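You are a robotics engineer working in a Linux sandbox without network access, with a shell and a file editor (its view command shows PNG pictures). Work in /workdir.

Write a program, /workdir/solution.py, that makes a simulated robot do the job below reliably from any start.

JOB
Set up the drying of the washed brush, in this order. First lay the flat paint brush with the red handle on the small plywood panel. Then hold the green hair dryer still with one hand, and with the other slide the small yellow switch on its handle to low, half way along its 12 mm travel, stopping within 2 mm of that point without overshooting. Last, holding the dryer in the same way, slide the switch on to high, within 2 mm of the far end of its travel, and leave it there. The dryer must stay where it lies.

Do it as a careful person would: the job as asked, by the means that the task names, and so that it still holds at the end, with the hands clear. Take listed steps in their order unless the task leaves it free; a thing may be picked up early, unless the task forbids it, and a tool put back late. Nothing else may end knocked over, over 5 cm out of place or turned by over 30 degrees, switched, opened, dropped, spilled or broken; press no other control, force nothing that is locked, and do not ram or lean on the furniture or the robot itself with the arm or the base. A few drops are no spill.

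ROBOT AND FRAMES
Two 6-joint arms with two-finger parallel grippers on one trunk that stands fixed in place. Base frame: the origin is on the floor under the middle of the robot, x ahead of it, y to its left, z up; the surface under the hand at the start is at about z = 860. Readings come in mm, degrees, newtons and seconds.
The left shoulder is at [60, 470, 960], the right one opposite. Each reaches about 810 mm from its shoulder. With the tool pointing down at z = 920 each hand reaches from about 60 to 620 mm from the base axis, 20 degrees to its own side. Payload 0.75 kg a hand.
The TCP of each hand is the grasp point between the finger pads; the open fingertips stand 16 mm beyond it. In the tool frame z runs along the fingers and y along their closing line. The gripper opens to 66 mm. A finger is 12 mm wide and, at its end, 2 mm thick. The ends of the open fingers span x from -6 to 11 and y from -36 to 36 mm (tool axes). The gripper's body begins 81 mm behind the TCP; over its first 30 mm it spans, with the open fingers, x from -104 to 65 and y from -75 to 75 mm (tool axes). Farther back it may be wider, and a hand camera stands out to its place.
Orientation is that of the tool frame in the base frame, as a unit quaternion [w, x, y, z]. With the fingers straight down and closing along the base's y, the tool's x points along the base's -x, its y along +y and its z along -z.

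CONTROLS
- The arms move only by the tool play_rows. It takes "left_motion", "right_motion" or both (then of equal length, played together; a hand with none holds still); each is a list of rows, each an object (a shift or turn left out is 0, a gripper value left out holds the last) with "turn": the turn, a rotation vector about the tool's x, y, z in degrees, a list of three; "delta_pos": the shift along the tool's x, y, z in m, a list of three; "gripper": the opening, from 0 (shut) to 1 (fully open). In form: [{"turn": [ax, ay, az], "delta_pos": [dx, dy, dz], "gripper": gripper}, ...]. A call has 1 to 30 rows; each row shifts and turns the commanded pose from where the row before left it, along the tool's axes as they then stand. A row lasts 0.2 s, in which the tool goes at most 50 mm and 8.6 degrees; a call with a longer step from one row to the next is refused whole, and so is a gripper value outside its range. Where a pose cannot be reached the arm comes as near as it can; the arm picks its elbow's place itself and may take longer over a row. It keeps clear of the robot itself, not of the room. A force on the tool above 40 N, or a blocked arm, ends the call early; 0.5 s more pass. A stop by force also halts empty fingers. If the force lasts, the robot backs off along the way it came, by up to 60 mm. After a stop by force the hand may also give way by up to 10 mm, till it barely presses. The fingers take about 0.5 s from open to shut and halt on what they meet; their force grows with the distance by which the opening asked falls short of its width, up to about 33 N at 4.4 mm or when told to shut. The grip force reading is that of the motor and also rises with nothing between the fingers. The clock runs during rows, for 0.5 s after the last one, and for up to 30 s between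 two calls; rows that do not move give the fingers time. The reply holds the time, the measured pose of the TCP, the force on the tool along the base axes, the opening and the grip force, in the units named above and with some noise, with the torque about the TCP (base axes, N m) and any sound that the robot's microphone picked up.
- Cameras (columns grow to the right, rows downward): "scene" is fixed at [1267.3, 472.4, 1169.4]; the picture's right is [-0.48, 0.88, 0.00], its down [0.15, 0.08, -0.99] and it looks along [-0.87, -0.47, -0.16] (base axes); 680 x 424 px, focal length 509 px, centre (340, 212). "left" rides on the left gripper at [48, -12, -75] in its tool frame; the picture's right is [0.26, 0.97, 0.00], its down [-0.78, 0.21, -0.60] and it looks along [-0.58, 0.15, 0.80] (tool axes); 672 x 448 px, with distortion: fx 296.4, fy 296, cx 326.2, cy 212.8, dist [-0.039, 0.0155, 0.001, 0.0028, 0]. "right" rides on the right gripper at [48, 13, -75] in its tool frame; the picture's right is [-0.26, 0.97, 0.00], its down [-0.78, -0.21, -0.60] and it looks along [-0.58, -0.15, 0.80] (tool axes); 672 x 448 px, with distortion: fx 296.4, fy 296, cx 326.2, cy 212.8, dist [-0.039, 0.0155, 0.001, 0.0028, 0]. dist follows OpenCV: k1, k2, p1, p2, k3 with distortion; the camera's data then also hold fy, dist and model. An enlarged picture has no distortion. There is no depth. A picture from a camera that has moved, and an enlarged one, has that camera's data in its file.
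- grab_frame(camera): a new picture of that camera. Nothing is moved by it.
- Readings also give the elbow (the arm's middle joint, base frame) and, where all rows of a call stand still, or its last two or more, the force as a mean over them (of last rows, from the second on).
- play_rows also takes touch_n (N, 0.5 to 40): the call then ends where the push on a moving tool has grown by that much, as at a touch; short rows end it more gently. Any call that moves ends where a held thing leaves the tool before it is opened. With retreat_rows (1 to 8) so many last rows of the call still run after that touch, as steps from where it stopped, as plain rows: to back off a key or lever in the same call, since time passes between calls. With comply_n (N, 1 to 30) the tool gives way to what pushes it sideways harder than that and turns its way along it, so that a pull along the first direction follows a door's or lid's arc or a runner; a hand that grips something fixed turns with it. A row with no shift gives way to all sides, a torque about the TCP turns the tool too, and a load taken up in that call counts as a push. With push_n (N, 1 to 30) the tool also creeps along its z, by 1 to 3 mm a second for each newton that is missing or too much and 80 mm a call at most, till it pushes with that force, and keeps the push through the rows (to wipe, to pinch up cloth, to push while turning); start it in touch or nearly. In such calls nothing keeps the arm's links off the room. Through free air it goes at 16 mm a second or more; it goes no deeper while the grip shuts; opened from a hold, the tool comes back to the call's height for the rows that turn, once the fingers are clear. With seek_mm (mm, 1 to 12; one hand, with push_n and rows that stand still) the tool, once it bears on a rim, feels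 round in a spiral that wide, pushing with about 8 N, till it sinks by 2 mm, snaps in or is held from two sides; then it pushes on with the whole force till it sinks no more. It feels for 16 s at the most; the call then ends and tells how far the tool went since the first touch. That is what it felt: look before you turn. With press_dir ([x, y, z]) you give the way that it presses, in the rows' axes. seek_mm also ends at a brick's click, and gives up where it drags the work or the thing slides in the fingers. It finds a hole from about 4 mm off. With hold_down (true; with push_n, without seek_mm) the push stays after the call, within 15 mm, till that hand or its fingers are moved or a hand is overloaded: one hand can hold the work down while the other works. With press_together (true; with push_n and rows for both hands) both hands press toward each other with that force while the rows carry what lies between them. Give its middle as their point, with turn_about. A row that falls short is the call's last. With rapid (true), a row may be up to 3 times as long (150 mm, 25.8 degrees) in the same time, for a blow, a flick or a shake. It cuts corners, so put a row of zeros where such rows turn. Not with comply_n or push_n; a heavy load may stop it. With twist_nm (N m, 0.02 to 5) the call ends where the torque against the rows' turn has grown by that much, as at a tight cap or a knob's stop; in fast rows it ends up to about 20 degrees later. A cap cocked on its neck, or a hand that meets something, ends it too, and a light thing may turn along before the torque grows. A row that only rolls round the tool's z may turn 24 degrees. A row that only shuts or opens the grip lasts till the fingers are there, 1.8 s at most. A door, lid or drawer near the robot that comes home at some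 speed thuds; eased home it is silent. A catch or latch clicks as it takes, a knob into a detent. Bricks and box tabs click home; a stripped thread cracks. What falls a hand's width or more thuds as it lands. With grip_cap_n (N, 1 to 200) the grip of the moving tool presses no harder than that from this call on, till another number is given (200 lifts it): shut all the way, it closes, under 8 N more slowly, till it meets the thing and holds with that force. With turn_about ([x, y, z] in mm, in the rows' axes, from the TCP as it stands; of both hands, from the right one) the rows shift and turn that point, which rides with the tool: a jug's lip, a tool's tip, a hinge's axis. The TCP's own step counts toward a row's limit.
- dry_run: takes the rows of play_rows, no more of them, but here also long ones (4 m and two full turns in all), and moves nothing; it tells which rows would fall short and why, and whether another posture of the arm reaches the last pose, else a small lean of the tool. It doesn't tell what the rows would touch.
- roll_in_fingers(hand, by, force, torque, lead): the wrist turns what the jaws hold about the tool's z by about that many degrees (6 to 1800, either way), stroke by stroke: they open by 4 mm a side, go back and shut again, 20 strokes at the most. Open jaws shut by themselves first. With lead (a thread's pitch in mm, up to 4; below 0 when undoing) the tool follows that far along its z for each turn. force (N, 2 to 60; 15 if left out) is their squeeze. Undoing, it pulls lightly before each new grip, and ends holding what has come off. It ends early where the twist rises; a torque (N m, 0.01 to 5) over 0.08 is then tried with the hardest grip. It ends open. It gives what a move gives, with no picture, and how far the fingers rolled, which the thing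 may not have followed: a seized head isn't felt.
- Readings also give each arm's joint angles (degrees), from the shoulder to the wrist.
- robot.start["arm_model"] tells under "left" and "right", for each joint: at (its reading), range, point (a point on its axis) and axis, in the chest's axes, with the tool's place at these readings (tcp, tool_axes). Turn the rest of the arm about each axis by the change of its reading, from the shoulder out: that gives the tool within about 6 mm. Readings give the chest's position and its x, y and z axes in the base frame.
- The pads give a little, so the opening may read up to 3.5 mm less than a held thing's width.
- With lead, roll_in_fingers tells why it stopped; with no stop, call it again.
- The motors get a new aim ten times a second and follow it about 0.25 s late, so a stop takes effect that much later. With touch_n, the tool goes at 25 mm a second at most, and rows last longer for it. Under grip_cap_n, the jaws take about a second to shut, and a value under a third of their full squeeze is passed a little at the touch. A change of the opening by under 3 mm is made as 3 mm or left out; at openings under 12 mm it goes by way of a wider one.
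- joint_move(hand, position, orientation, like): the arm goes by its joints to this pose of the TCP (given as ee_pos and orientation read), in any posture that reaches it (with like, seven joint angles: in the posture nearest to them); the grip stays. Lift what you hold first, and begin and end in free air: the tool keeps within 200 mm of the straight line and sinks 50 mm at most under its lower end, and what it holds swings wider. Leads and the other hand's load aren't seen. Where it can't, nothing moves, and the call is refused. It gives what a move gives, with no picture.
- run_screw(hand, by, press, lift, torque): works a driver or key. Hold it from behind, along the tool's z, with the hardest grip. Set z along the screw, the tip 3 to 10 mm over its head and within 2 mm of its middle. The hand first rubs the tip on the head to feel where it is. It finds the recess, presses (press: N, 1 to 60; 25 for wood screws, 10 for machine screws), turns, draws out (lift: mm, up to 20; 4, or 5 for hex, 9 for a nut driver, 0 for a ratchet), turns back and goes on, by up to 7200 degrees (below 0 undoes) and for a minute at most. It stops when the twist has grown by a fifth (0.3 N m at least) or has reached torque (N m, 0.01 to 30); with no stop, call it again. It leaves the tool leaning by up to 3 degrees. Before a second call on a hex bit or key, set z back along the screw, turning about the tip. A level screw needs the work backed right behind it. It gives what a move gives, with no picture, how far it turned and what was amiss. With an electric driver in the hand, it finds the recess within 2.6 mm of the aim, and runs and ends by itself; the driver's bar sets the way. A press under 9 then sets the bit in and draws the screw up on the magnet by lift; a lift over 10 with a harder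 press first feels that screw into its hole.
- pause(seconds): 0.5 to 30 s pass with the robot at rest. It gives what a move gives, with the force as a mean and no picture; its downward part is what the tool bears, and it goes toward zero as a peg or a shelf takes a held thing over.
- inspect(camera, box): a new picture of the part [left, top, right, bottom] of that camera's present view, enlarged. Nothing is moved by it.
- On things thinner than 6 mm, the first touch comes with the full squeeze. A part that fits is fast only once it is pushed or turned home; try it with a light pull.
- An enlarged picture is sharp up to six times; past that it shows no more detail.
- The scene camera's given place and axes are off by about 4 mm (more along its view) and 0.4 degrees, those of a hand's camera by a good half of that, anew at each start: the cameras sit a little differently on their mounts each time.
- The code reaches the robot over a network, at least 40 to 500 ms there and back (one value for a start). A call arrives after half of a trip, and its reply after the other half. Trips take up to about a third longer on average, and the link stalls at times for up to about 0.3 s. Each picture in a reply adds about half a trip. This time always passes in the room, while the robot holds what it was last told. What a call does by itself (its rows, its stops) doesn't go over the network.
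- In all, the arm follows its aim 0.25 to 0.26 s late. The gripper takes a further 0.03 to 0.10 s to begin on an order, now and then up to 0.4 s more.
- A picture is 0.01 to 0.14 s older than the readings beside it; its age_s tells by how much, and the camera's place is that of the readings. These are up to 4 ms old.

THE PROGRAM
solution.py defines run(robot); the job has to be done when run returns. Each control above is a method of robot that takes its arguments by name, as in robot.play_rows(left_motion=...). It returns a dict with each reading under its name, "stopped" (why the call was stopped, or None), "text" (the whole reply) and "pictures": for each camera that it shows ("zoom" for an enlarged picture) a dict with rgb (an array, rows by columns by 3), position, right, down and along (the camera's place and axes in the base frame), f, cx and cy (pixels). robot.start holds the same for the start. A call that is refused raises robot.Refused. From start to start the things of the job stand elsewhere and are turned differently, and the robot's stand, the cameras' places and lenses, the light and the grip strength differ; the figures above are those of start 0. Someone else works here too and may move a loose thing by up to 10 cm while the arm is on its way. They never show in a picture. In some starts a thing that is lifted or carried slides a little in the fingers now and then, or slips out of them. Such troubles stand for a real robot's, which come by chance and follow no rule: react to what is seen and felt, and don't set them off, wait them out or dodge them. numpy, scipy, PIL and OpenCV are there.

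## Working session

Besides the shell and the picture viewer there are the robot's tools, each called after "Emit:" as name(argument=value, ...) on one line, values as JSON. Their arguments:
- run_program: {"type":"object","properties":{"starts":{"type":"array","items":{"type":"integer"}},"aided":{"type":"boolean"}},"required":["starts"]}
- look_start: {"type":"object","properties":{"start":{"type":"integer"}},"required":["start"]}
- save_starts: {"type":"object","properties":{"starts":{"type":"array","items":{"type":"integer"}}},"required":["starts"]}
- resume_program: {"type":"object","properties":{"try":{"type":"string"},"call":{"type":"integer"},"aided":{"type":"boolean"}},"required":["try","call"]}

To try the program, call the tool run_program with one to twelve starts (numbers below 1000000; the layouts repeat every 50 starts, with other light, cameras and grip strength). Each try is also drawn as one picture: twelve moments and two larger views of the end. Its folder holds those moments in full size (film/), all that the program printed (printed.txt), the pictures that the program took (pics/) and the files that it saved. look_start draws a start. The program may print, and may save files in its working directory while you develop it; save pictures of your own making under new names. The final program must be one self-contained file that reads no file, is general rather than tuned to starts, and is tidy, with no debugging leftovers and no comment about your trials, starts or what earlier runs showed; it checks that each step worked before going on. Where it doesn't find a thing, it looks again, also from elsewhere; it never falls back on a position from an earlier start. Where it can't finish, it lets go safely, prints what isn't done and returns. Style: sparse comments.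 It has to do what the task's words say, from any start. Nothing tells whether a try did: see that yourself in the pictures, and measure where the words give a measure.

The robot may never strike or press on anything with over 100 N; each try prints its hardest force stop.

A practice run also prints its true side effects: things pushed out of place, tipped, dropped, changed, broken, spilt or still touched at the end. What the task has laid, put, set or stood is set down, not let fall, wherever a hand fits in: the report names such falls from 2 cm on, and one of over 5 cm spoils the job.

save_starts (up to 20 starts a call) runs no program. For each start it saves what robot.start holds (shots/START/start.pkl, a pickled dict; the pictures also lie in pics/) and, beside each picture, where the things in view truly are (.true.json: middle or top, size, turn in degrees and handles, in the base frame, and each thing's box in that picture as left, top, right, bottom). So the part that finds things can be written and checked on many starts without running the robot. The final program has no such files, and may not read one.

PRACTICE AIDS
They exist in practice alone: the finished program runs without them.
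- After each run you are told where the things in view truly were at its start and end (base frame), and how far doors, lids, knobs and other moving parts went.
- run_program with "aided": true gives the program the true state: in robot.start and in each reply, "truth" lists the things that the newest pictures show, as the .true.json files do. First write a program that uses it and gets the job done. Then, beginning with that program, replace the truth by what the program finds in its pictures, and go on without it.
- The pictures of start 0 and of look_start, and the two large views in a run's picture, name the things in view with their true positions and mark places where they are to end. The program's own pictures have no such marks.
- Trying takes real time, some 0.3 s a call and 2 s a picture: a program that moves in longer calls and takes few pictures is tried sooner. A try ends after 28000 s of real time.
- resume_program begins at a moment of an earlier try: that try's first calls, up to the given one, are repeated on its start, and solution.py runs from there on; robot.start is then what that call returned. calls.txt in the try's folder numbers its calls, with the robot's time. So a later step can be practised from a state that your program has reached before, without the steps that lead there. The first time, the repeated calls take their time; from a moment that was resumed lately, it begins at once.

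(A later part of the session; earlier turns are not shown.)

```bash
cd /workdir; cat src/a_base.py src/b_shapes.py src/c_vision.py
```

```text
"""Lay the brush on the panel, then hold the hair dryer and slide its switch to low and on to high."""
import contextlib
import itertools
import math

import cv2
import numpy as np
from scipy.spatial.transform import Rotation

TABLE = 860.0
X, Y, Z = np.eye(3)


class Failed(Exception):
    """A step didn't work; it may be tried again."""


def attempt(step, times=3):
    for left in reversed(range(times)):
        try:
            return step()
        except Failed:
            if not left:
                raise


# ---------------------------------------------------------------- geometry

def unit(v):
    return np.asarray(v, float) / np.linalg.norm(v)


def rot(axis, degrees):
    x, y, z = axis
    k = np.array([[0, -z, y], [z, 0, -x], [-y, x, 0]])
    a = math.radians(degrees)
    return np.eye(3) + math.sin(a) * k + (1 - math.cos(a)) * k @ k


def from_vector(degrees):
    size = np.linalg.norm(degrees)
    return rot(np.asarray(degrees) / size, size) if size > 1e-9 else np.eye(3)


def to_vector(R):
    return Rotation.from_matrix(R).as_rotvec(degrees=True)


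def heading(v):
    return math.degrees(math.atan2(v[1], v[0]))


def wrap(degrees):
    return (degrees + 180) % 360 - 180


class Pose:
    def __init__(self, p=(0, 0, 0), R=np.eye(3)):
        self.p, self.R = np.array(p, float), R

    def __matmul__(self, other):
        return Pose(self(other.p), self.R @ other.R)

    def __call__(self, points):
        return np.asarray(points) @ self.R.T + self.p

    @property
    def inv(self):
        return Pose(-self.p @ self.R, self.R.T)

    @property
    def yaw(self):
        return heading(self.R[:, 0])

    def shifted(self, by):
        return Pose(self.p + by, self.R)

    def back(self, mm):
        return self.shifted(-mm * self.R[:, 2])

    def twist(self, other):
        """The shift and the turn, along the base axes, that lead to the other pose."""
        return np.r_[other.p - self.p, to_vector(other.R @ self.R.T)]

    def twisted(self, by):
        return Pose(self.p + by[:3], from_vector(by[3:]) @ self.R)

    def gap(self, other):
        return np.linalg.norm(self.p - other.p), np.linalg.norm(to_vector(self.R.T @ other.R))


# ---------------------------------------------------------------- shapes: lists of (colour, layer, convex points)

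def rounded(a, b, r, n=5):
    t = np.linspace(0, np.pi / 2, n)
    return np.vstack([np.c_[sa * (a - r) + r * np.cos(t + k * np.pi / 2), sb * (b - r) + r * np.sin(t + k * np.pi / 2)]
                      for k, (sa, sb) in enumerate([(1, 1), (-1, 1), (-1, -1), (1, -1)])])


def block(xs, ys, zs):
    return np.array(list(itertools.product(xs, ys, zs)), float)


def slices(sections, axis):
    return np.vstack([np.insert(outline, axis, at, axis=1) for at, outline in sections])


# The dryer's frame lies on the handle's top, under the switch at off: y along the slide, x to the barrel's rear.
BARREL_Y, BARREL_Z = 79.0, -16.0
BARREL = [(43.5, 34.8), (29.5, 38.9), (-2.4, 40), (-23.5, 39.2), (-73.4, 29.1), (-101.8, 25.9), (-126.5, 24.5)]
SWITCH_BACK = -6.5
DRYER_SLOPE = 7.9


def dryer_shape():
    t = np.linspace(0, 2 * np.pi, 48, endpoint=False)
    rings = [(x, np.c_[BARREL_Y + r * np.cos(t), BARREL_Z + r * np.sin(t)]) for x, r in BARREL]
    section = rounded(19.1, 15.9, 11.3)
    handle = [(y, section * k + [0, -15.9]) for y, k in ((50, 1), (-20, 1), (-81.5, 1), (-89.6, 0.835), (-93, 0.45))]
    knob = [(z, rounded(6.03 - i, 6.52 - i, 2.14 - i, 4)) for z, i in ((0.9, 2.1), (1.5, 0.62), (2.9, 0), (5.9, 0),
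                                                                         (6.75, 0.16), (7.45, 0.62), (7.9, 1.3), (8.05, 2.1))]
    return [('yellow', 2, slices(knob, 2)), ('plate', 1, block((-8, 8), (-12, 26), (0, 0.8))),
            ('green', 0, slices(handle, 1))] + [('green', 3, slices(rings[a:b], 0)) for a, b in ((0, 5), (4, 6), (5, 7))]


def brush_shape():
    widths = [(-110.5, 2.4), (-108.3, 7), (-105.2, 10.3), (-100, 13.1), (-90.4, 14.6), (-80.7, 15.3), (-71, 15), (-61.3, 13.85),
              (-42, 10.8), (-29, 9.75), (-22.5, 10.6), (-13, 14.35), (-3.2, 18.9), (6.5, 21.8), (16.4, 23.8)]
    cuts = [(x, rounded(w, min(w, 7.2), min(w, 6.5), 4)) for x, w in widths]
    return [('red', 0, slices(cuts[a:b], 0)) for a, b in ((0, 9), (8, 10), (9, 11), (10, 12), (11, 15))] + [
        ('steel', 0, slices([(x, rounded(25.3, 8.3, 6)) for x in (17.5, 54)], 0)),
        ('bristle', 0, slices([(x, rounded(25.5, 7, 3)) for x in (54, 110.3)], 0))]


DRYER, BRUSH = dryer_shape(), brush_shape()
PANEL = [('wood', 0, block((-125, 125), (-100, 100), (-18, 0)))]


def fingers(width, length=25, start=0):
    """The two wedges of the gripper in the tool frame, from their tips back."""
    return [('finger', 0, np.array([[x, side * (width / 2 + y), 16 - d] for d in (start, length)
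                                    for x in (8.7 + 0.18 * d, -1.2 - 0.35 * d) for y in (0.1 * d - 0.36, 1.25 + 0.53 * d)]))
            for side in (1, -1)]


# For keeping clear, things and arms are sets of balls: rows of x, y, z, radius.
DRYER_BALLS = np.array([(x, BARREL_Y, BARREL_Z, r) for x, r in ((15, 43), (-15, 41), (-45, 36), (-72, 31), (-92, 29), (-110, 29))]
                       + [(0, y, BARREL_Z, 19) for y in range(-78, 50, 18)], float)
BRUSH_BALLS = np.array([(x, 0, 0, 12) for x in range(-100, -10, 20)]
                       + [(x, y, 0, 12) for x in range(0, 110, 25) for y in (-15, 15)], float)
FINGER_BALLS = [(3.5, 1.5, 11, 6), (3, 5, -3, 9), (2, 9, -22, 14), (2, 15, -50, 22)]
HAND_BALLS = np.array([(0, y, -88, 24) for y in (-56, -28, 0, 28, 56)] + [
    (30, 0, -112, 26), (0, 0, -122, 38), (-52, 0, -130, 28), (-88, 0, -122, 28), (0, 0, -165, 38), (0, 0, -200, 40)], float)


def moved_balls(pose, balls):
    return np.c_[pose(balls[:, :3]), balls[:, 3]]


def ball_gaps(balls, others):
    return (np.linalg.norm(balls[:, None, :3] - others[:, :3], axis=2) - others[:, 3]).min(1) - balls[:, 3]


def box_gaps(balls, pose, low, high):
    local = pose.inv(balls[:, :3])
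    return np.linalg.norm(local - np.clip(local, low, high), axis=1) - balls[:, 3]


# ---------------------------------------------------------------- pictures

ROUGH = {'bristle': 0.8, 'red': 0.3, 'green': 0.2, 'wood': 0.4}  # mm by which an outline may stray from its shape


def ramp(value, low, high):
    return np.clip((value - low) / (high - low), 0, 1).astype(np.float32)


def white_of(rgb):
    """The colour of the table's paper: the bright pixels, less those as yellow as the panel."""
    pixels = cv2.blur(rgb, (5, 5))[::3, ::3].reshape(-1, 3).astype(float) + 1
    pixels = pixels[(np.log(pixels[:, 1] / pixels[:, 2]) < 0.3) & (pixels.max(1) < 250)]
    return np.median(pixels[pixels[:, 1] >= np.percentile(pixels[:, 1], 75)], axis=0)


class View:
    """A picture without distortion, with its camera and a map of how well each pixel fits each colour."""

    def __init__(self, picture, white, camera=None):
        rgb, self.f, self.centre = picture['rgb'], picture['f'], np.array([picture['cx'], picture['cy']])
        if 'dist' in picture:
            lens = np.array([[self.f, 0, picture['cx']], [0, picture['fy'], picture['cy']], [0, 0, 1]])
            plain = np.array([[self.f, 0, picture['cx']], [0, self.f, picture['cy']], [0, 0, 1]])
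            maps = cv2.initUndistortRectifyMap(lens, np.float64(picture['dist']), None, plain, rgb.shape[1::-1], cv2.CV_32FC1)
            rgb = cv2.remap(rgb, *maps, cv2.INTER_CUBIC, borderMode=cv2.BORDER_REPLICATE)
        axes = np.column_stack([picture['right'], picture['down'], picture['along']])
        self.camera = camera or Pose(picture['position'], Rotation.from_matrix(axes).as_matrix())
        self.size = np.array(rgb.shape[1::-1])
        self.sharp = cv2.GaussianBlur(rgb.astype(np.float32), (0, 0), 0.6)
        soft = cv2.GaussianBlur(rgb.astype(np.float32), (0, 0), 1.1) / white.astype(np.float32)
        r, g, b = cv2.split(np.log(soft + 0.03))
        self.light = soft[..., 1]
        green, lit = ramp(g - r, 0.01, 0.11), ramp(soft.max(2), 0.06, 0.12)
        red = ramp(r - g, 0.25, 0.65) * ramp(g - b, 0.45, 0.3)
        self.colour = {'green': green * lit, 'plate': 1 - green, 'yellow': ramp(g - b, 0.15, 0.55), 'red': red * lit,
                       'wood': ramp(g - b, 0.08, 0.28) * ramp(r - g, 0.04, 0.14) * lit * (1 - red),
                       'bristle': ramp(self.light, 0.5, 0.2), 'finger': ramp(self.light, 0.6, 0.3)}
        self.hidden = np.zeros(rgb.shape[:2], np.uint8)

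    def project(self, points):
        local = self.camera.inv(points)
        return local[..., :2] / np.maximum(local[..., 2:], 1) * self.f + self.centre

    def on_plane(self, uv, z):
        ray = self.camera.R @ np.r_[(uv - self.centre) / self.f, 1]
        return self.camera.p + ray * (z - self.camera.p[2]) / min(ray[2], -1e-3)

    def hull(self, points):
        points = points[self.camera.inv(points)[:, 2] > 8]
        if len(points) < 3:
            return points[:0], np.zeros((0, 2))
        uv = self.project(points)
        order = cv2.convexHull(uv.astype(np.float32), returnPoints=False)[:, 0]
        return points[order], uv[order]

    def paint(self, clouds, scale=1.0):
        mask = np.zeros((self.size[::-1] * scale).astype(int), np.uint8)
        for points in clouds:
            uv = self.hull(points)[1]
            if len(uv) > 2:
                cv2.fillConvexPoly(mask, np.clip(uv * scale * 8, -2e5, 2e5).astype(np.int32), 1, shift=3)
        return mask

    def hide(self, clouds, margin):
        self.hidden |= cv2.dilate(self.paint(clouds), np.ones((2 * margin + 1,) * 2, np.uint8))

    def hide_balls(self, balls):
        for (u, v), depth, r in zip(self.project(balls[:, :3]), self.camera.inv(balls[:, :3])[:, 2], balls[:, 3]):
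            if depth > r + 10:
                cv2.circle(self.hidden, (int(u), int(v)), int(self.f * (r + 3) / depth), 1, -1)

    def box(self, points, margin):
        uv = self.project(points)
        low, high = uv.min(0), uv.max(0)
        size = self.size * np.clip(max((high - low + 2 * margin) / self.size), 1 / 6, 1)
        corner = np.clip((low + high - size) / 2, 0, self.size - size)
        return [int(v) for v in (*corner, *(corner + size))]


def sample(image, uv):
    uv = uv.astype(np.float32)
    return cv2.remap(image, uv[..., 0], uv[..., 1], cv2.INTER_LINEAR, borderMode=cv2.BORDER_REPLICATE)


def within(polygon, uv):
    if len(polygon) < 3:
        return np.zeros(len(uv), bool)
    edge, rel = np.roll(polygon, -1, 0) - polygon, uv[:, None] - polygon
    return (edge[:, 0] * rel[..., 1] - edge[:, 1] * rel[..., 0] >= 0).all(1)


def placed(shape, pose, slide=0.0):
    return [pose(points + slide * Y * (colour == 'yellow')) for colour, _, points in shape]


def outline(view, shape, pose, slide):
    """Per part, the points of its outline that ought to show, and the outline's normals in the picture."""
    hulls = [view.hull(points) for points in placed(shape, pose, slide)]
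    for k, ((colour, layer, _), (corners, uv)) in enumerate(zip(shape, hulls)):
        if colour not in view.colour or len(uv) < 3:
            continue
        edge = np.roll(uv, -1, 0) - uv
        length = np.linalg.norm(edge, axis=1) + 1e-9
        ends = np.cumsum(length)
        at = np.arange(0, ends[-1], np.clip(ends[-1] / 80, 2, 8))
        i = np.searchsorted(ends, at, 'right')
        share = (1 - (ends[i] - at) / length[i])[:, None]
        depth = view.camera.inv(corners)[:, 2:]
        j = (i + 1) % len(uv)
        share = share * depth[i] / (share * depth[i] + (1 - share) * depth[j])
        points = corners[i] + share * (corners[j] - corners[i])
        normals = np.c_[edge[i, 1], -edge[i, 0]] / length[i, None]
        pixels = view.project(points)
        keep = ((pixels > 4) & (pixels < view.size - 5)).all(1)
        keep[keep] = view.hidden[tuple(pixels[keep].round().astype(int).T[::-1])] == 0
        for m, (_, other_layer, _) in enumerate(shape):
            if m != k and (other_layer >= layer or shape[m][0] == colour):
                keep[keep] = ~within(hulls[m][1], (pixels + 1.5 * normals)[keep])
        if keep.any():
            yield colour, points[keep], normals[keep]


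def find_edges(view, colour, pixels, normals, reach, pitch):
    """How far along each normal the colour ends, and whether it does; it may fade over some eight steps of the pitch."""
    steps = np.arange(-reach - 10 * pitch, reach + 10.01 * pitch, pitch)
    lines = pixels[:, None] + steps[:, None] * normals[:, None]
    total = np.cumsum(sample(view.colour[colour], lines), axis=1)
    fall = (2 * total[:, 8:-8] - total[:, :-16] - total[:, 16:]) / 8
    best = np.argmax(fall * (1 - 0.3 * (steps[8:-8] / (reach + 1)) ** 2), axis=1)
    rows = np.arange(len(pixels))[:, None]
    near = best[:, None] + 8 + np.arange(-3, 6)
    contrast = np.linalg.norm(np.gradient(sample(view.sharp, lines), axis=1), axis=2)[rows, near]
    weight = np.maximum(contrast - 0.7 * contrast.max(1, keepdims=True), 0) + 1e-9
    offset = (steps[near] * weight).sum(1) / weight.sum(1)
    covered = sample(view.hidden, (pixels + offset[:, None] * normals)[:, None])[:, 0]
    return offset, (fall[rows[:, 0], best] > 0.4) & (covered == 0)


class Fit:
    """Fits a shape's pose, and the slide of its switch, to the edges in a view."""

    def __init__(self, view, shape, pose, prior, reaches, slide=0.0):
        self.view, self.shape, self.pose, self.slide = view, shape, pose, slide
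        for reach in reaches:
            self.match(reach)
            for _ in range(3):
                self.step(prior)
        self.match(reaches[-1])

    def match(self, reach):
        view, self.pairs, hits = self.view, [], {}
        for colour, points, normals in outline(view, self.shape, self.pose, self.slide):
            pixels, per_mm = view.project(points), view.f / view.camera.inv(points)[:, 2].mean()
            pitch = np.clip(0.6 * per_mm, 0.5, 1.25) if colour == 'green' and per_mm < 4.5 else 0.5
            offset, found = find_edges(view, colour, pixels, normals, int(np.clip(reach * per_mm, 2, 90)), pitch)
            close = abs(offset) < 1.5 + 0.01 * math.sqrt(view.f * per_mm) + 0.15 * per_mm
            hits.setdefault(colour, []).extend(found & close)
            sliding = Y * (colour == 'yellow')
            own = self.pose.inv(points[found]) - self.slide * sliding
            spread = math.hypot(0.5, ROUGH.get(colour, 0.08) * per_mm, 0.15 * reach * per_mm)
            self.pairs.append((own, sliding, normals[found], (pixels + offset[:, None] * normals)[found], spread))
        self.count = {colour: int(np.sum(hit)) for colour, hit in hits.items()}
        self.share = {colour: float(np.mean(hit)) for colour, hit in hits.items()}

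    def moved(self, x):
        return self.pose.twisted(x[:6]), self.slide + x[6]

    def step(self, prior):
        def errors(x):
            pose, slide = self.moved(x)
            misses = [((self.view.project(pose(own + slide * sliding)) - seen) * normals).sum(1) / spread
                      for own, sliding, normals, seen, spread in self.pairs]
            return np.concatenate(misses + [prior(pose)])

        now = errors(np.zeros(7))
        slope = np.column_stack([(errors(0.01 * e) - now) / 0.01 for e in np.eye(7)])
        n = sum(len(pair[0]) for pair in self.pairs)
        weight = np.ones(len(now))
        weight[:n] = 0.3 / (1 + (now[:n] / 2) ** 2) ** 2
        normal = slope.T @ (slope * weight[:, None]) + np.eye(7) * 0.002
        self.pose, self.slide = self.moved(-np.linalg.solve(normal, slope.T @ (weight * now)))

    def shows(self, colour, count, share=0.6):
        return self.count.get(colour, 0) >= count and self.share[colour] >= share


class Thing:
    """A thing that lies on the table: its shape, main colour, height and slope, and how far it may rock to one side."""

    def __init__(self, name, shape, colour, height, slope=0.0, rock=0.0):
        self.name, self.shape, self.colour, self.height, self.slope, self.rock = name, shape, colour, height, slope, rock
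        corners = np.vstack([points for _, _, points in shape])
        self.middle = (corners.min(0) + corners.max(0)) / 2
        self.pose = self.mark = None

    def lying(self, x, y, yaw):
        return Pose((x, y, TABLE + self.height), rot(Z, yaw) @ rot(X, self.slope) @ rot(Y, -self.rock / 2))

    def resting(self, pose):
        return self.lying(*pose.p[:2], heading(pose.R[:, 1]) - 90)

    def prior(self, tilt, height):
        def errors(pose):
            off = to_vector(self.resting(pose).R.T @ pose.R)
            return [off[0] / tilt, off[1] / math.hypot(tilt, self.rock / 2), (pose.p[2] - TABLE - self.height) / height]
        return errors

    def guesses(self, view):
        """Rough poses, best first, from the overlap of the shape with patches of its colour."""
        mask = ((view.colour[self.colour] > 0.6) & (view.hidden == 0)).astype(np.uint8)
        mask = cv2.morphologyEx(mask, cv2.MORPH_OPEN, np.ones((3, 3), np.uint8))
        mask = cv2.morphologyEx(mask, cv2.MORPH_CLOSE, np.ones((9, 9), np.uint8))
        count, labels, stats, centres = cv2.connectedComponentsWithStats(cv2.dilate(mask, np.ones((7, 7), np.uint8)))
        clouds = [points[::max(1, len(points) // 50) | 1] for colour, _, points in self.shape if colour == self.colour]
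        middle = np.vstack(clouds).mean(0)
        spots = {k: view.on_plane(centres[k], self.lying(0, 0, 0)(middle)[2]) for k in range(1, count) if stats[k, 4] > 120}
        spots = {k: p for k, p in spots.items() if 120 < p[0] < 900 and abs(p[1]) < 850}
        mask = mask * np.isin(labels, list(spots))
        seen = cv2.resize(mask.astype(np.float32), None, fx=0.5, fy=0.5, interpolation=cv2.INTER_AREA)
        clear = view.hidden[::2, ::2] == 0

        def overlap(x):
            pose = self.lying(x[0], x[1], x[2])
            pose = pose.shifted(-(pose.R @ middle) * [1, 1, 0])
            drawn = (view.paint([pose(points) for points in clouds], 0.5) > 0) & clear
            both = seen[drawn].sum()
            return both / (seen.sum() + drawn.sum() - both + 1), pose

        def climb(x):
            best = overlap(x)
            for size in (24, 12, 6, 3):
                for _ in range(6):
                    steps = [sign * size * e for e in np.diag([1, 1, 0.7]) for sign in (1, -1)]
                    trial, step = max(((overlap(x + step), step) for step in steps), key=lambda t: t[0][0])
                    if trial[0] <= best[0]:
                        break
                    best, x = trial, x + step
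            return best

        found = sorted((climb(np.array([*spots[k][:2], yaw])) for k in sorted(spots, key=lambda k: -stats[k, 4])[:2]
                        for yaw in range(0, 360, 45)), key=lambda f: -f[0])
        if spots and self.pose:
            found.insert(0, climb(np.array([*self.pose(middle)[:2], self.pose.yaw])))
        least = max([0.2] + [0.7 * score for score, _ in found])
        found = [pose for score, pose in found if score > least]
        return [pose for i, pose in enumerate(found) if not any(np.less(pose.gap(other), 15).all() for other in found[:i])][:5]

    def find(self, view, tilt, height):
        fits = [Fit(view, self.shape, pose, self.prior(tilt, height), (12, 8, 5, 3, 2)) for pose in self.guesses(view)]
        fits = [fit for fit in fits if fit.shows(self.colour, 25, 0.45)]
        return max(fits, key=lambda fit: sum(fit.count.values()), default=None)


def near(pose, mm, degrees):
    return lambda other: np.r_[(other.p - pose.p) / mm, to_vector(pose.R.T @ other.R) / degrees]


def flank_shifts(view, dryer, points):
    """How far along the slide the sharpest edge lies from each point in the dryer's frame, and whether nothing hides it."""
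    steps = np.arange(-3, 3, 0.05)
    lines = view.project(dryer(points[:, None] + steps[:, None] * Y))
    contrast = np.linalg.norm(np.gradient(sample(view.sharp, lines), axis=1), axis=2)
    weight = np.maximum(contrast - 0.7 * contrast.max(1, keepdims=True), 0) + 1e-9
    clear = ~sample(view.hidden, lines).any(1) & ((lines > 0) & (lines < view.size)).all((1, 2))
    return weight @ steps / weight.sum(1), clear


def brush_gaps(points):
    """How far points in the brush's frame lie outside its outline."""
    x, y = points[..., 0], points[..., 1]
    return np.maximum(abs(x) - 110, abs(y) - np.interp(x, (-110, -85, -29, 17), (8, 15.5, 10, 25.5)))


def find_cord(view, brush, dryer):
    """The thin dark line on the table round the brush, in the brush's frame, with the stretch that lies across it."""
    x, y = np.meshgrid(np.arange(-260, 261, 2.0), np.arange(-200, 201, 2.0))
    plane = np.dstack([x, y, 0 * x])
    uv = view.project(brush(plane))
    own = cv2.dilate(sample(view.paint(placed(BRUSH, brush)), uv), np.ones((3, 3), np.uint8)) > 0
    covered = own | (sample(view.hidden | view.paint(placed(DRYER, dryer)), uv) > 0) | ((uv < 0) | (uv > view.size)).any(2)
    light = sample(view.light, uv)
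    light[own] = np.median(light[~covered])
    ground = cv2.morphologyEx(light, cv2.MORPH_CLOSE, cv2.getStructuringElement(cv2.MORPH_ELLIPSE, (9, 9)))
    dark = (light < 0.45 * ground) & (ground > 0.3) & ~covered
    _, labels, stats, _ = cv2.connectedComponentsWithStats(dark.astype(np.uint8))
    cord = plane[dark & (stats[:, 2:4].max(1) > 9)[labels]]
    close = cord[brush_gaps(cord) < 12][::3]
    across = [close[:, None] + share * (close - close[:, None]) for share in (0.2, 0.35, 0.5)]
    across = np.unique(np.reshape(across, (-1, 3)) // 2 * 2, axis=0)
    return np.vstack([cord, across[brush_gaps(across) < 0], 1000 * Y])
```

```bash
cd /workdir; cat src/d_arm.py src/e_room.py
```

```text
# ---------------------------------------------------------------- arms

UPPER_ARM, FOREARM, HAND = math.hypot(60, 300), 300.0, 200.0
ELBOW_OFFSET = math.degrees(math.atan2(60, 300))
LOWEST, HIGHEST = np.array([-170, -100, 18, -170, -100, -170]), np.array([170, 69, 170, 170, 122, 170])
OPEN = 66.0
DOWN = rot(X, 180)
STILL = {'delta_pos': [0, 0, 0]}


class Link:
    """The robot, with its newest readings."""

    def __init__(self, robot):
        self.robot, self.last = robot, robot.start

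    def call(self, name, **arguments):
        try:
            reply = getattr(self.robot, name)(**arguments)
        except self.robot.Refused as refusal:
            raise Failed(f'{name} was refused: {refusal}')
        if 'left_ee_pos' in reply:
            self.last = reply
        return reply

    def picture(self, camera, box=None):
        if box is None:
            return self.call('grab_frame', camera=camera)['pictures'][camera]
        return self.call('inspect', camera=camera, box=box)['pictures']['zoom']


class Arm:
    """Poses and joints are true ones: the readings plus joint offsets that are learnt from what the camera sees."""

    def __init__(self, link, name):
        self.link, self.name = link, name
        self.side = 1 if name == 'left' else -1
        self.shoulder = np.array(link.last['chest position']) + [60, 470 * self.side, 0]
        self.offsets = np.zeros(6)
        self.aim = self.reading
        picture = link.last['pictures'][name]
        self.white = white_of(picture['rgb'])
        self.wide = View(picture, self.white)
        self.lens = self.reading.inv @ self.wide.camera
        self.backdrop, self.calibrated = 0 * picture['rgb'], False
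        self.calibrate(picture)
        self.other = None
        self.held = None

    def read(self, key):
        return self.link.last[f'{self.name}_{key}']

    @property
    def reading(self):
        return Pose(self.read('ee_pos'), Rotation.from_quat(np.roll(self.read('orientation'), -1)).as_matrix())

    @property
    def joints(self):
        return np.delete(self.read('joint angles'), 2) * [-self.side, 1, 1, -self.side, 1, -self.side] + self.offsets

    @property
    def pose(self):
        return self.tool(self.joints) @ self.tool(self.joints - self.offsets).inv @ self.reading

    @property
    def width(self):
        return self.read('gripper_width')

    def links(self, q):
        base = rot(Z, q[0])
        elbow = self.shoulder + UPPER_ARM * (base @ rot(Y, q[1] + ELBOW_OFFSET))[:, 2]
        forearm = base @ rot(Y, q[1] + q[2])
        wrist = elbow + FOREARM * forearm[:, 2]
        R = forearm @ rot(Z, q[3]) @ rot(Y, q[4]) @ rot(Z, q[5])
        return elbow, wrist, Pose(wrist + HAND * R[:, 2], R)

    def tool(self, q):
        return self.links(q)[2]

    def balls(self, q=None, width=None, held=None):
        """The arm's balls, the fingers' first, and those of the brush if its pose in the hand is given."""
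        elbow, wrist, tool = self.links(self.joints if q is None else q)
        half = (self.width if width is None else width) / 2
        own = [(x, side * (half + y), z, r) for x, y, z, r in FINGER_BALLS for side in (1, -1)]
        camera = (54, -12 * self.side, -84, 21)
        forearm = np.c_[np.linspace(wrist, elbow, 6)[1:], np.full(5, 38)]
        load = [moved_balls(tool @ held, BRUSH_BALLS)] if held else []
        return np.vstack([moved_balls(tool, np.vstack([own, camera, HAND_BALLS])), forearm] + load)

    def solve(self, pose, roll=0.0):
        """Joint angles for a pose with the elbow up and the forearm's roll near the given one; None out of reach."""
        w = pose.back(HAND).p - self.shoulder
        d = np.linalg.norm(w)
        if not 100 < d < UPPER_ARM + FOREARM:
            return None
        lean = math.degrees(math.atan2(math.hypot(w[0], w[1]), w[2]))
        a = math.degrees(math.acos((UPPER_ARM ** 2 + d * d - FOREARM ** 2) / (2 * UPPER_ARM * d)))
        b = math.degrees(math.acos((FOREARM ** 2 + d * d - UPPER_ARM ** 2) / (2 * FOREARM * d)))
        M = (rot(Z, heading(w)) @ rot(Y, lean + b)).T @ pose.R
        wrist = [heading(M[:2, 2]), math.degrees(math.acos(min(1, max(-1, M[2, 2])))), heading((-M[2, 0], M[2, 1]))]
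        if abs(wrap(wrist[0] - roll)) > 120:
            wrist = [wrap(wrist[0] + 180), -wrist[1], wrap(wrist[2] + 180)]
        return np.array([heading(w), lean - a - ELBOW_OFFSET, a + b + ELBOW_OFFSET, *wrist])

    def postures(self, poses):
        """Joint angles for poses that follow one another; None unless all are within reach and limits."""
        found = []
        for pose in poses:
            q = self.solve(pose, found[-1][3] if found else 0)
            if q is None or (q - self.offsets < LOWEST).any() or (q - self.offsets > HIGHEST).any():
                return None
            if found and abs(q - found[-1]).max() > 60:
                return None
            found.append(q)
        return found

    def strain(self, q):
        """Grows near the joints' ends, with the arm stretched out and with the wrist straight."""
        return float(np.maximum([40 - q[2], q[1] - 60, 25 - abs(q[4]), q[4] - 112, abs(q[5]) - 160], 0).sum()) / 10

    def slope(self, pose):
        """How a pose that rides with the tool shifts and turns with each joint."""
        q = self.joints
        return np.column_stack([pose.twist(self.tool(q + 0.1 * e) @ self.tool(q).inv @ pose) / 0.1 for e in np.eye(6)])

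    def play(self, poses, pace=30, turn=8):
        """Leads the commanded pose through poses that are given as they would be read."""
        path = []
        for a, b in zip([self.aim] + poses, poses):
            n = math.ceil(max(*np.divide(a.gap(b), (pace, turn)), 1))
            path += [a.twisted(a.twist(b) * k / n) for k in range(1, n + 1)]
        for i in range(0, len(path), 30):
            part = path[i:i + 30]
            steps = [a.inv @ b for a, b in zip([self.aim] + part, part)]
            rows = [{'delta_pos': list(step.p / 1000), 'turn': list(to_vector(step.R))} for step in steps]
            stopped = self.send(rows)
            if stopped:
                raise Failed(f'the {self.name} arm was stopped: {stopped}')
            self.aim = part[-1]

    def send(self, rows, **options):
        stopped = self.link.call('play_rows', **{self.name + '_motion': rows}, **options)['stopped']
        if stopped:
            self.aim = self.reading
        return stopped

    def follow(self, poses):
        to_reading = self.tool(self.joints - self.offsets) @ self.tool(self.joints).inv
        self.play([to_reading @ pose for pose in poses], 15, 4)

    def swing(self, postures):
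        q0, path = self.solve(self.aim, self.joints[3]), []
        if q0 is None:
            q0 = self.joints - self.offsets
        for q1 in np.array(postures) - self.offsets:
            for n in itertools.count(1):
                part = [path[-1] if path else self.aim] + [self.tool(q) for q in np.linspace(q0, q1, n + 1)[1:]]
                if n > 90 or all(np.less(a.gap(b), (30, 8)).all() for a, b in zip(part, part[1:])):
                    break
            q0, path = q1, path + part[1:]
        self.play(path + path[-1:])

    def nudge(self, shift, turn=(0, 0, 0), pace=15):
        self.play([self.aim.twisted(np.r_[shift, turn])], pace, 4)

    def settle(self, goal, mm, tries=15):
        """Adds to the command what the tool lacks of the goal; at last without the shoulder, which moves in jerks."""
        for _ in range(tries):
            miss = self.pose.twist(goal)
            far, turned = self.pose.gap(goal)
            if far < mm and turned < 2.5:
                return
            if not np.less(self.aim.gap(self.reading), (40, 8)).all():
                self.play([self.reading])
                break
            if far < 4.5 and turned < 2.5:
                weight = np.array([1, 1, 1, 0.5, 0.5, 0.5])
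                slope = self.slope(self.pose) * weight[:, None] * [1, 0, 1, 1, 1, 1]
                turns = np.linalg.solve(slope.T @ slope + 0.2 * np.eye(6), slope.T @ (weight * miss))
                self.play([self.aim @ self.tool(self.joints).inv @ self.tool(self.joints + turns)])
            else:
                self.nudge(0.8 * miss[:3], 0.8 * miss[3:])
        if np.linalg.norm(self.pose.p - goal.p) > mm + 3:
            raise Failed(f'the {self.name} hand does not get to its place')

    def lower(self, goal, force, beyond):
        """Comes down from some way above the goal till the push has grown by the force; tells whether it did."""
        free, before = [], self.pose.p[2]
        for _ in range(50):
            miss, push = self.pose.twist(goal), self.read('force')[2]
            moving, before = before - self.pose.p[2] > 1, self.pose.p[2]
            if moving:
                free.append(push)
            if push > 28 or (miss[2] > -14 and free and push > np.median(free[-4:]) + force):
                return True
            if miss[2] > beyond:
                break
            miss *= 0.6 * moving * np.array([1, 1, 0, 1, 1, 1])
            self.nudge(miss[:3] - np.clip((before - goal.p[2] - 6) / 3, 2, 8) * Z, miss[3:])
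        return False

    def jaws(self, mm, force=200):
        self.send([{'gripper': mm / OPEN}, STILL, STILL, STILL], grip_cap_n=force)

    def see(self, around=None):
        """The hand camera's view, enlarged on some points if these are given."""
        box = None
        if around is not None:
            self.wide.camera = self.pose @ self.lens
            box = self.wide.box(around, 6)
        picture = self.link.picture(self.name, box)
        if box is None:
            self.calibrate(picture)
        view = View(picture, self.white, self.pose @ self.lens)
        view.hide(placed(fingers(self.width, 62), self.pose), int(1 + view.f / 100))
        view.hide_balls(self.other.balls())
        return view

    def calibrate(self, picture):
        """Finds how the camera sits on its mount from the open fingertips, against the brightest of all backgrounds."""
        if self.calibrated or self.width < OPEN - 0.5:
            return
        self.backdrop = np.maximum(self.backdrop, picture['rgb'])
        view = View({**picture, 'rgb': self.backdrop}, self.white, self.lens)
        pose = Pose()
        for reaches in ((8, 5, 3), (2, 1, 1)):
            view.hidden = view.paint(placed(fingers(OPEN, 62, 22), pose))
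            fit = Fit(view, fingers(OPEN), pose, near(Pose(), 4, 0.05), reaches)
            pose = fit.pose
        if fit.shows('finger', 30, 0.5):
            self.lens = self.lens.shifted(-pose.p)
        self.calibrated = fit.shows('finger', 60, 0.9)


# ---------------------------------------------------------------- finding things and moving among them

class Robot:
    def __init__(self, robot):
        self.link = Link(robot)
        self.left, self.right = Arm(self.link, 'left'), Arm(self.link, 'right')
        self.left.other, self.right.other = self.right, self.left
        self.white = white_of(robot.start['pictures']['scene']['rgb'])
        self.brush = Thing('brush', BRUSH, 'red', 8)
        self.panel = Thing('panel', PANEL, 'wood', 18)
        self.dryer = Thing('dryer', DRYER, 'green', 47, DRYER_SLOPE, 8.6)
        self.doubt = np.diag([1.3, 1.2, 1.5, 3, 2.2, 2] * 2 + [0] * 6) ** 2  # of both arms' joint offsets and a thing's pose

    def dryer_balls(self):
        return moved_balls(self.dryer.pose, DRYER_BALLS)

    def room(self, balls, touching=()):
        """The least gap between an arm's balls and the room; the fingers may touch what is named."""
        gaps = {'table': balls[:, 2] - balls[:, 3] - TABLE,
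                'far corner': box_gaps(balls, Pose(), (560, 390, 0), (2000, 2000, TABLE + 200))}
        if self.dryer.pose:
            gaps['dryer'] = ball_gaps(balls, self.dryer_balls())
        if self.panel.pose:
            gaps['panel'] = box_gaps(balls, self.panel.pose, (-125, -100, -18), (125, 100, 17))
        return min(gap[2 * len(FINGER_BALLS) * (name in touching):].min() for name, gap in gaps.items())

    def go(self, arm, goal):
        """Swings to a posture, raising the arm on the way as far as it takes to keep clear."""
        others = arm.other.balls(held=arm.other.held)

        def gap(q):
            balls = arm.balls(q, held=arm.held)
            return min(self.room(balls), ball_gaps(balls, others).min())

        start, routes = arm.joints, []
        ends = gap(start), gap(goal)
        for first, last in sorted(itertools.product((0, 4, 8, 14, 22, 32), repeat=2), key=sum):
            route = [start, start - first * np.eye(6)[1], goal - last * np.eye(6)[1], goal]
            path = np.vstack([np.linspace(a, b, 2 + int(abs(a - b).max() / 5)) for a, b in zip(route, route[1:])])
            away = [abs(path - end).max(1) for end in (start, goal)]
            need = np.minimum(35, np.minimum(ends[0] + 1.5 * away[0], ends[1] + 1.5 * away[1]))
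            routes.append((min(gap(q) - least for q, least in zip(path, need)), route))
            if routes[-1][0] > -2:
                break
        spare, route = max(routes, key=lambda r: r[0])
        if spare < -20:
            raise Failed(f'there is no clear way for the {arm.name} arm')
        arm.swing([q for q, before in zip(route[1:], route) if (q != before).any()])

    def park(self, arm):
        goal = arm.solve(Pose((330, 470 * arm.side, TABLE + 240), rot(Y, 180)))
        if abs(arm.joints - goal)[:5].max() > 8:
            self.go(arm, np.r_[goal[:5], np.clip(arm.joints[5], -160, 160)])

    def calibrate(self, arm):
        """Rolls the hand on till both fingertips have shown against the bright table."""
        for roll in (30, -60, 90, -120, 150):
            if not arm.calibrated:
                self.go(arm, arm.joints + roll * np.eye(6)[5])
                arm.see()

    def withdraw(self, arm, width=OPEN):
        """Opens the hand and, if it is near anything, raises it a little so that it doesn't drag, and draws it back."""
        if arm.width < width - 1:
            arm.jaws(width)
        balls = arm.balls()
        if min(self.room(balls), ball_gaps(balls, arm.other.balls(held=arm.other.held)).min()) < 60:
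            arm.play([arm.reading.shifted((12 if width else 30) * Z)], 10)
            arm.nudge(-45 * arm.pose.R[:, 2] + 18 * Z)

    def hover(self, arm, point, distance, tried=()):
        """Brings the point into the part of the hand camera's picture that the fingers leave free."""
        ray, others, options = unit(arm.lens.R @ [0, -0.29, 1]), arm.other.balls(), []
        for lean, yaw in itertools.product((-20, 0, 15, 30, 45, 60), range(0, 360, 30)):
            R = rot(Z, heading(point - arm.shoulder)) @ rot(Y, -lean) @ rot(Z, yaw) @ DOWN
            for q in arm.postures([Pose(point - R @ (arm.lens.p + distance * ray), R)]) or ():
                balls = arm.balls(q)
                if min(self.room(balls), ball_gaps(balls, others).min()) > 40 and all((R @ ray) @ way < 0.94 for way in tried):
                    options.append((arm.strain(q) + 6 * (R @ ray)[2] + abs(q - arm.joints).max() / 150, q, R @ ray))
        if not options:
            raise Failed(f'the {arm.name} hand has no view of {point.round()}')
        _, q, way = min(options, key=lambda option: option[0])
        self.go(arm, q)
        return way

    def overview(self):
        view = View(self.link.picture('scene'), self.white)
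        for arm in (self.left, self.right):
            view.hide_balls(arm.balls())
        return view

    def spot(self, thing, view=None):
        """Finds a thing roughly: by the scene camera, or else by searching the table with the hands."""
        view = view or self.overview()
        fit = thing.find(view, 1, 6)
        thing.mark = fit and self.mark(view, thing, fit)
        for arm, y in itertools.product((self.right, self.left), (-50, 150, 350, 550)):
            if fit is None and not arm.held:
                self.park(arm.other)
                self.hover(arm, np.array([470, y * arm.side, TABLE]), 380)
                fit = thing.find(arm.see(), 4, 20)
        if fit is None:
            raise Failed(f'the {thing.name} is not to be seen')
        thing.pose = thing.resting(fit.pose)

    def mark(self, view, thing, fit):
        return view.on_plane(view.project(fit.pose.p), TABLE + thing.height)

    def has_moved(self, thing):
        """Asks the scene camera whether a thing has moved since it last saw it, and follows it if so."""
        view = self.overview()
        fit = thing.find(view, 1, 6)
        if fit is None or thing.mark is None:
            return False
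        shift = self.mark(view, thing, fit) - thing.mark
        if np.linalg.norm(shift) < 12:
            return False
        thing.pose, thing.mark = thing.resting(Pose(thing.pose.p + shift, fit.pose.R)), thing.mark + shift
        return True

    def look_at(self, arm, thing, distance):
        """Finds a thing with a hand camera, if need be from several sides; gives the view and the pose seen."""
        self.park(arm.other)
        tried = []
        for _ in range(3):
            tried.append(self.hover(arm, thing.pose(thing.middle), distance, tried))
            view = arm.see()
            fit = thing.find(view, 3, 15)
            if fit and np.linalg.norm((fit.pose(thing.middle) - thing.pose(thing.middle))[:2]) < 45:
                return view, fit.pose
            if fit:
                thing.pose, tried = thing.resting(fit.pose), []
            else:
                self.spot(thing)
        raise Failed(f'the {arm.name} hand does not see the {thing.name}')

    def assume(self, thing, seen):
        """Forgets all about a thing's pose but that it rests on the table."""
        thing.pose = thing.resting(seen)
        axes = np.kron(np.eye(2), rot(Z, thing.pose.yaw)) * [100, 100, 2, 0.4, 0.4 + thing.rock / 2, 30]
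        self.doubt[12:] = self.doubt[:, 12:] = 0
        self.doubt[12:, 12:] = axes @ axes.T

    def learn(self, arm, thing, seen):
        """Refines the joint offsets and the thing's pose from a sight of it, unless that is too far off."""
        slope = np.hstack([arm.slope(seen) * (arm is each) for each in (self.left, self.right)] + [-np.eye(6)])
        self.doubt[:12, :12] += 0.2 ** 2 * np.eye(12)
        weight = np.linalg.inv(slope @ self.doubt @ slope.T + np.diag([1.5, 1.5, 2, 0.8, 0.8, 0.8]) ** 2)
        miss, gain = seen.twist(thing.pose), self.doubt @ slope.T @ weight
        if miss @ weight @ miss > 35:
            return False
        left, right, own = np.split(gain @ miss, 3)
        self.left.offsets, self.right.offsets = self.left.offsets + left, self.right.offsets + right
        thing.pose = thing.pose.twisted(own)
        self.doubt -= gain @ slope @ self.doubt
        return True

    def survey(self, thing, distance, *arms):
        """Finds where a thing rests, which also shows how far the hands are from their readings."""
        for k, arm in enumerate(arms):
            seen = self.look_at(arm, thing, distance)[1]
            if not (k and self.learn(arm, thing, seen)):
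                self.assume(thing, seen)
                self.learn(arm, thing, seen)

    def look_round(self):
        view = self.overview()
        for thing in (self.dryer, self.panel):
            self.spot(thing, view)
        for arm in (self.left, self.right):
            self.calibrate(arm)
        self.survey(self.panel, 380, self.left)
        self.survey(self.dryer, 300, self.left, self.right)

    def track(self, arm, thing, seen, mm, degrees):
        """Refines the pose at which the hand sees a thing."""
        view, starts = arm.see(), [seen @ Pose(1.5 * mm * way) for way in (0 * X, X, -X, Y, -Y)]
        fits = [Fit(view, thing.shape, start, near(seen, mm, degrees), (1.5 * mm, mm, 4, 2.5, 1.5)) for start in starts]
        fit = max(fits, key=lambda fit: sum(fit.count.values()) - fit.pose.gap(seen)[0] / mm)
        switch = fit.shows('yellow', 15) and fit.shows('plate', 15, 0.4)
        if not (fit.shows(thing.colour, 15) or fit.shows(thing.colour, 35, 0.45) or switch):
            raise Failed(f'the {thing.name} is not where the {arm.name} hand saw it')
        return fit.pose
```

```bash
cd /workdir; cat src/f_brush.py
```

```text
# ---------------------------------------------------------------- the brush

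ENDS = {'handle': (-76, 0, 30.3), 'ferrule': (36, 180, 50.5)}  # place along the brush, the camera's heading, width
LEANS = (25, 18, 32, 38, 10, 2, -10)


def brush_grip(end, lean):
    """The tool in the brush's frame, leaning away from the other end, with its fingertips level with the underside."""
    x, facing, _ = ENDS[end]
    R = rot(Z, facing) @ rot(Y, -lean) @ DOWN
    return Pose((x, 0, 5 * abs(R[2, 0]) - 8) - R @ (3.7, 0, 16), R)


def way_in(grip):
    """Two poses from which the camera sees the middle of the brush, and the grip itself."""
    return [grip @ Pose((25, 0, -90)), grip @ Pose((10, 0, -30)), grip]


def finger_gap(cord, end, opening):
    """How far the cord keeps from the fingertips and the space between them."""
    return np.maximum(abs(cord[:, 0] - ENDS[end][0]) - 8, abs(cord[:, 1]) - opening / 2 - 2).min()


def way_out(end, grip, tipping, draw):
    """Poses that lift the brush, draw it back and tip it, with its free end kept low, so that a cord across it slides off."""
    x = ENDS[end][0]
    return [Pose((x + np.sign(x) * draw * share, 0, 45 + (110 + abs(x)) * math.sin(math.radians(tipping * share))),
                 rot(Y, -np.sign(x) * tipping * share)) @ Pose(-x * X) @ grip for share in np.linspace(0, 1, 5 if tipping else 1)]


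class BrushJob:
    def __init__(self, robot):
        self.robot, self.brush, self.panel = robot, robot.brush, robot.panel
        self.left, self.right = robot.left, robot.right
        self.end, self.laid = None, False

    def run(self):
        for _ in range(10):
            try:
                if not (self.left.held or self.right.held):
                    self.pick()
                if self.right.held:
                    self.hand_over()
                self.set_down()
                self.check_laid()
                return
            except Failed as trouble:
                print(f'Brush: {trouble}.')
                self.recover()
        raise Failed('the brush could not be brought to the panel')

    def recover(self):
        for arm in (self.left, self.right):
            if arm.width < 8:
                arm.held = None
            if not arm.held:
                with contextlib.suppress(Failed):
                    self.robot.withdraw(arm)
                    self.robot.park(arm)

    def give_up(self):
        """Puts a brush that is still held back where it lay, and takes the hands away."""
        self.recover()
        for arm in (self.left, self.right):
            with contextlib.suppress(Failed):
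                if arm.held:
                    goal = self.brush.pose @ arm.held.inv
                    for q in arm.postures([goal.shifted(45 * Z)]) or ():
                        self.robot.go(arm, q)
                    self.release(arm, arm.pose.shifted((goal.p - arm.pose.p) * Z))

    def check_laid(self):
        for distance in (380, 300):
            view, panel = self.robot.look_at(self.left, self.panel, distance)
            self.panel.pose = self.brush.pose = self.panel.resting(panel)
            fit = self.brush.find(view, 2, 20)
            if fit and (abs(panel.inv(fit.pose([(-100, 0, 0), (100, 20, 0), (100, -20, 0)]))) < (128, 103, 35)).all():
                self.laid = True
                return
        raise Failed('the brush does not lie on the panel')

    def grips(self, arm, seen, cord):
        """Ways to take the brush, best first: the end, the grip, the opening, and the way out."""
        options, across = [], cord[brush_gaps(cord) < 2, 0]
        for end, (x, _, width) in ENDS.items():
            opening = np.clip(2 * finger_gap(cord, end, 0) - 8, width + 12, min(OPEN, width + 20))
            crowded = max(0, 4 - finger_gap(cord, end, opening)) / 2 + 10 * any(across * np.sign(x) > abs(x) - 8)
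            tippings = {72: 0, 64: 0.7, 56: 2, 48: 5, 0: 20} if len(across) else {0: 0}
            for lean, turn, tipping, draw in itertools.product(LEANS, (0, -8, 8), tippings, (0, 80) if len(across) else (0,)):
                grip = brush_grip(end, lean).twisted([0, 0, 0, 0, 0, turn])
                out = way_out(end, grip, tipping, draw)
                postures = arm.postures([seen @ pose for pose in way_in(grip) + out])
                if postures is None:
                    continue
                gap = min(self.robot.room(arm.balls(q, opening, grip.inv if k > 2 else None), ('table', 'panel'))
                          for k, q in enumerate(postures))
                if gap > 6:
                    cost = max(map(arm.strain, postures[:4])) + abs(lean - 22) / 8 + abs(turn) / 3 + max(0, 30 - gap) / 6
                    cost += tippings[tipping] + draw / 200 + crowded + (end == 'ferrule')
                    options.append((cost, end, grip, opening, out))
        return [option[1:] for option in sorted(options, key=lambda option: option[0])]

    def pick(self):
        robot = self.robot
        robot.spot(self.brush)
        for arm in (self.left, self.right) if self.brush.pose.p[1] > -120 else (self.right,):
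            view, seen = robot.look_at(arm, self.brush, 390)
            self.brush.pose = seen
            for end, grip, opening, out in self.grips(arm, seen, find_cord(view, seen, robot.dryer.pose))[:25]:
                if self.placings(grip.inv) if arm is self.left else self.meeting(end, grip.inv):
                    return self.lift(arm, end, grip, opening, out)
        raise Failed('neither hand has a way to take the brush')

    def lift(self, arm, end, grip, opening, out):
        robot, seen = self.robot, self.brush.pose
        robot.go(arm, arm.postures(way_in(seen @ grip))[0])
        for pose, mm in zip(way_in(grip), (8, 4)):
            arm.settle(seen @ pose, 3)
            seen = robot.track(arm, self.brush, seen, mm, 1.5)
        if not np.less(seen.gap(self.brush.pose), (25, 10)).all():
            raise Failed('the brush has been moved')
        arm.jaws(opening)
        arm.settle((seen @ grip).shifted(28 * Z), 2.5)
        if arm.lower(seen @ grip, 6, 6):
            arm.nudge(6 * Z)
        self.take(arm, end, seen)
        arm.nudge(45 * Z, pace=10)
        if len(out) > 1:
            arm.follow([seen @ pose for pose in out])
            arm.nudge(25 * Z, pace=3)
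        self.check(arm)

    def take(self, arm, end, seen):
        arm.jaws(0)
        if not -6 < arm.width - ENDS[end][2] < 3:
            raise Failed(f'the {arm.name} hand has missed the {end}')
        self.end, arm.held = end, arm.pose.inv @ seen

    def check(self, arm):
        if arm.width < 8:
            raise Failed(f'the brush has slipped out of the {arm.name} hand')

    def takings(self, end, brush, giving):
        """Ways for the left hand to take an end of the brush from the right one: cost, first posture and grip."""
        left, others = self.left, self.right.balls(giving, OPEN)
        for lean in (10, 16, 22, 28, 34, 42):
            grip = brush_grip(end, lean)
            postures = left.postures(way_in(brush @ grip))
            if postures:
                balls = np.vstack([left.balls(q, OPEN) for q in postures])
                gap, apart = self.robot.room(balls), ball_gaps(balls, others).min()
                if gap > 5 and apart > 10:
                    tight = max(0, 40 - apart) / 6 + max(0, 25 - gap) / 2 + max(0, 65 - postures[0][2]) / 12
                    yield max(map(left.strain, postures)) + tight + abs(lean - 22) / 12, postures[0], grip

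    def meeting(self, end, held):
        """The lowest good place for the left hand to take the other end: the postures of both arms, and that end."""
        other, options = next(name for name in ENDS if name != end), []
        for z in range(50, 160, 15):
            for x, y, turn in itertools.product((370, 420, 470), (-60, 0, 60, 120), (-20, 0, 20)):
                brush = Pose((x, y, TABLE + z), rot(Z, 90 + ENDS[end][1] + turn))
                giving = self.right.postures([brush @ held.inv, (brush @ held.inv).back(60)])
                if giving and self.robot.room(self.right.balls(giving[0], OPEN, held)) > 25:
                    cost = max(map(self.right.strain, giving)) + abs(x - 430) / 100 + z / 40
                    takings = self.takings(other, brush, giving[0])
                    options += [(cost + more, giving[0], taking, other) for more, taking, _ in takings]
            best = min(options, key=lambda option: option[0], default=None)
            if best and best[0] < 2 + z / 40:
                break
        return best and best[1:]

    def hand_over(self):
        robot, left, right = self.robot, self.left, self.right
        plan = self.meeting(self.end, right.held)
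        if plan is None:
            raise Failed('there is no place for the hands to meet')
        giving, taking, end = plan
        robot.go(right, giving)
        right.settle(right.tool(giving), 5)
        self.check(right)
        robot.go(left, taking)
        seen = robot.track(left, self.brush, right.pose @ right.held, 12, 3)
        right.held = right.pose.inv @ seen
        options = list(self.takings(end, seen, right.joints))
        if not options:
            raise Failed('the left hand cannot reach the brush')
        grip = min(options, key=lambda option: option[0])[2]
        for pose in way_in(grip)[:2]:
            left.settle(seen @ pose, 3)
            seen = robot.track(left, self.brush, seen, 5, 2)
        self.check(right)
        left.settle((seen @ grip).back(-2), 1.5)
        self.take(left, end, seen)
        right.held = None
        robot.withdraw(right)
        robot.park(right)
        self.check(left)

    def placings(self, held):
        """Poses of the left hand that lay the brush in the middle of the panel, best first."""
        options = []
        for facing, turn in itertools.product((0, 180), range(-36, 37, 12)):
            goal = self.panel.pose @ Pose(8 * Z, rot(Z, facing + turn)) @ held.inv
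            postures = self.left.postures([goal.shifted(45 * Z), goal, goal.back(70)])
            if postures:
                gap = min(self.robot.room(self.left.balls(q, OPEN), ('panel',)) for q in postures)
                if gap > 8:
                    cost = max(map(self.left.strain, postures)) + abs(turn) / 20 + max(0, 35 - gap) / 6
                    options.append((cost + abs(postures[0] - self.left.joints).max() / 150, goal, postures[0]))
        return sorted(options, key=lambda option: option[0])

    def set_down(self):
        robot, arm = self.robot, self.left
        for _ in range(3):
            options = self.placings(arm.held)
            if not options:
                raise Failed('the left hand cannot reach the panel')
            _, goal, start = options[0]
            robot.go(arm, start)
            self.check(arm)
            if not robot.has_moved(self.panel):
                break
        arm.settle(goal.shifted(40 * Z), 5)
        self.release(arm, goal)

    def release(self, arm, goal):
        arm.lower(goal, 6, 15)
        arm.nudge(5 * Z)
        arm.held = None
        self.robot.withdraw(arm)
        self.robot.park(arm)
```

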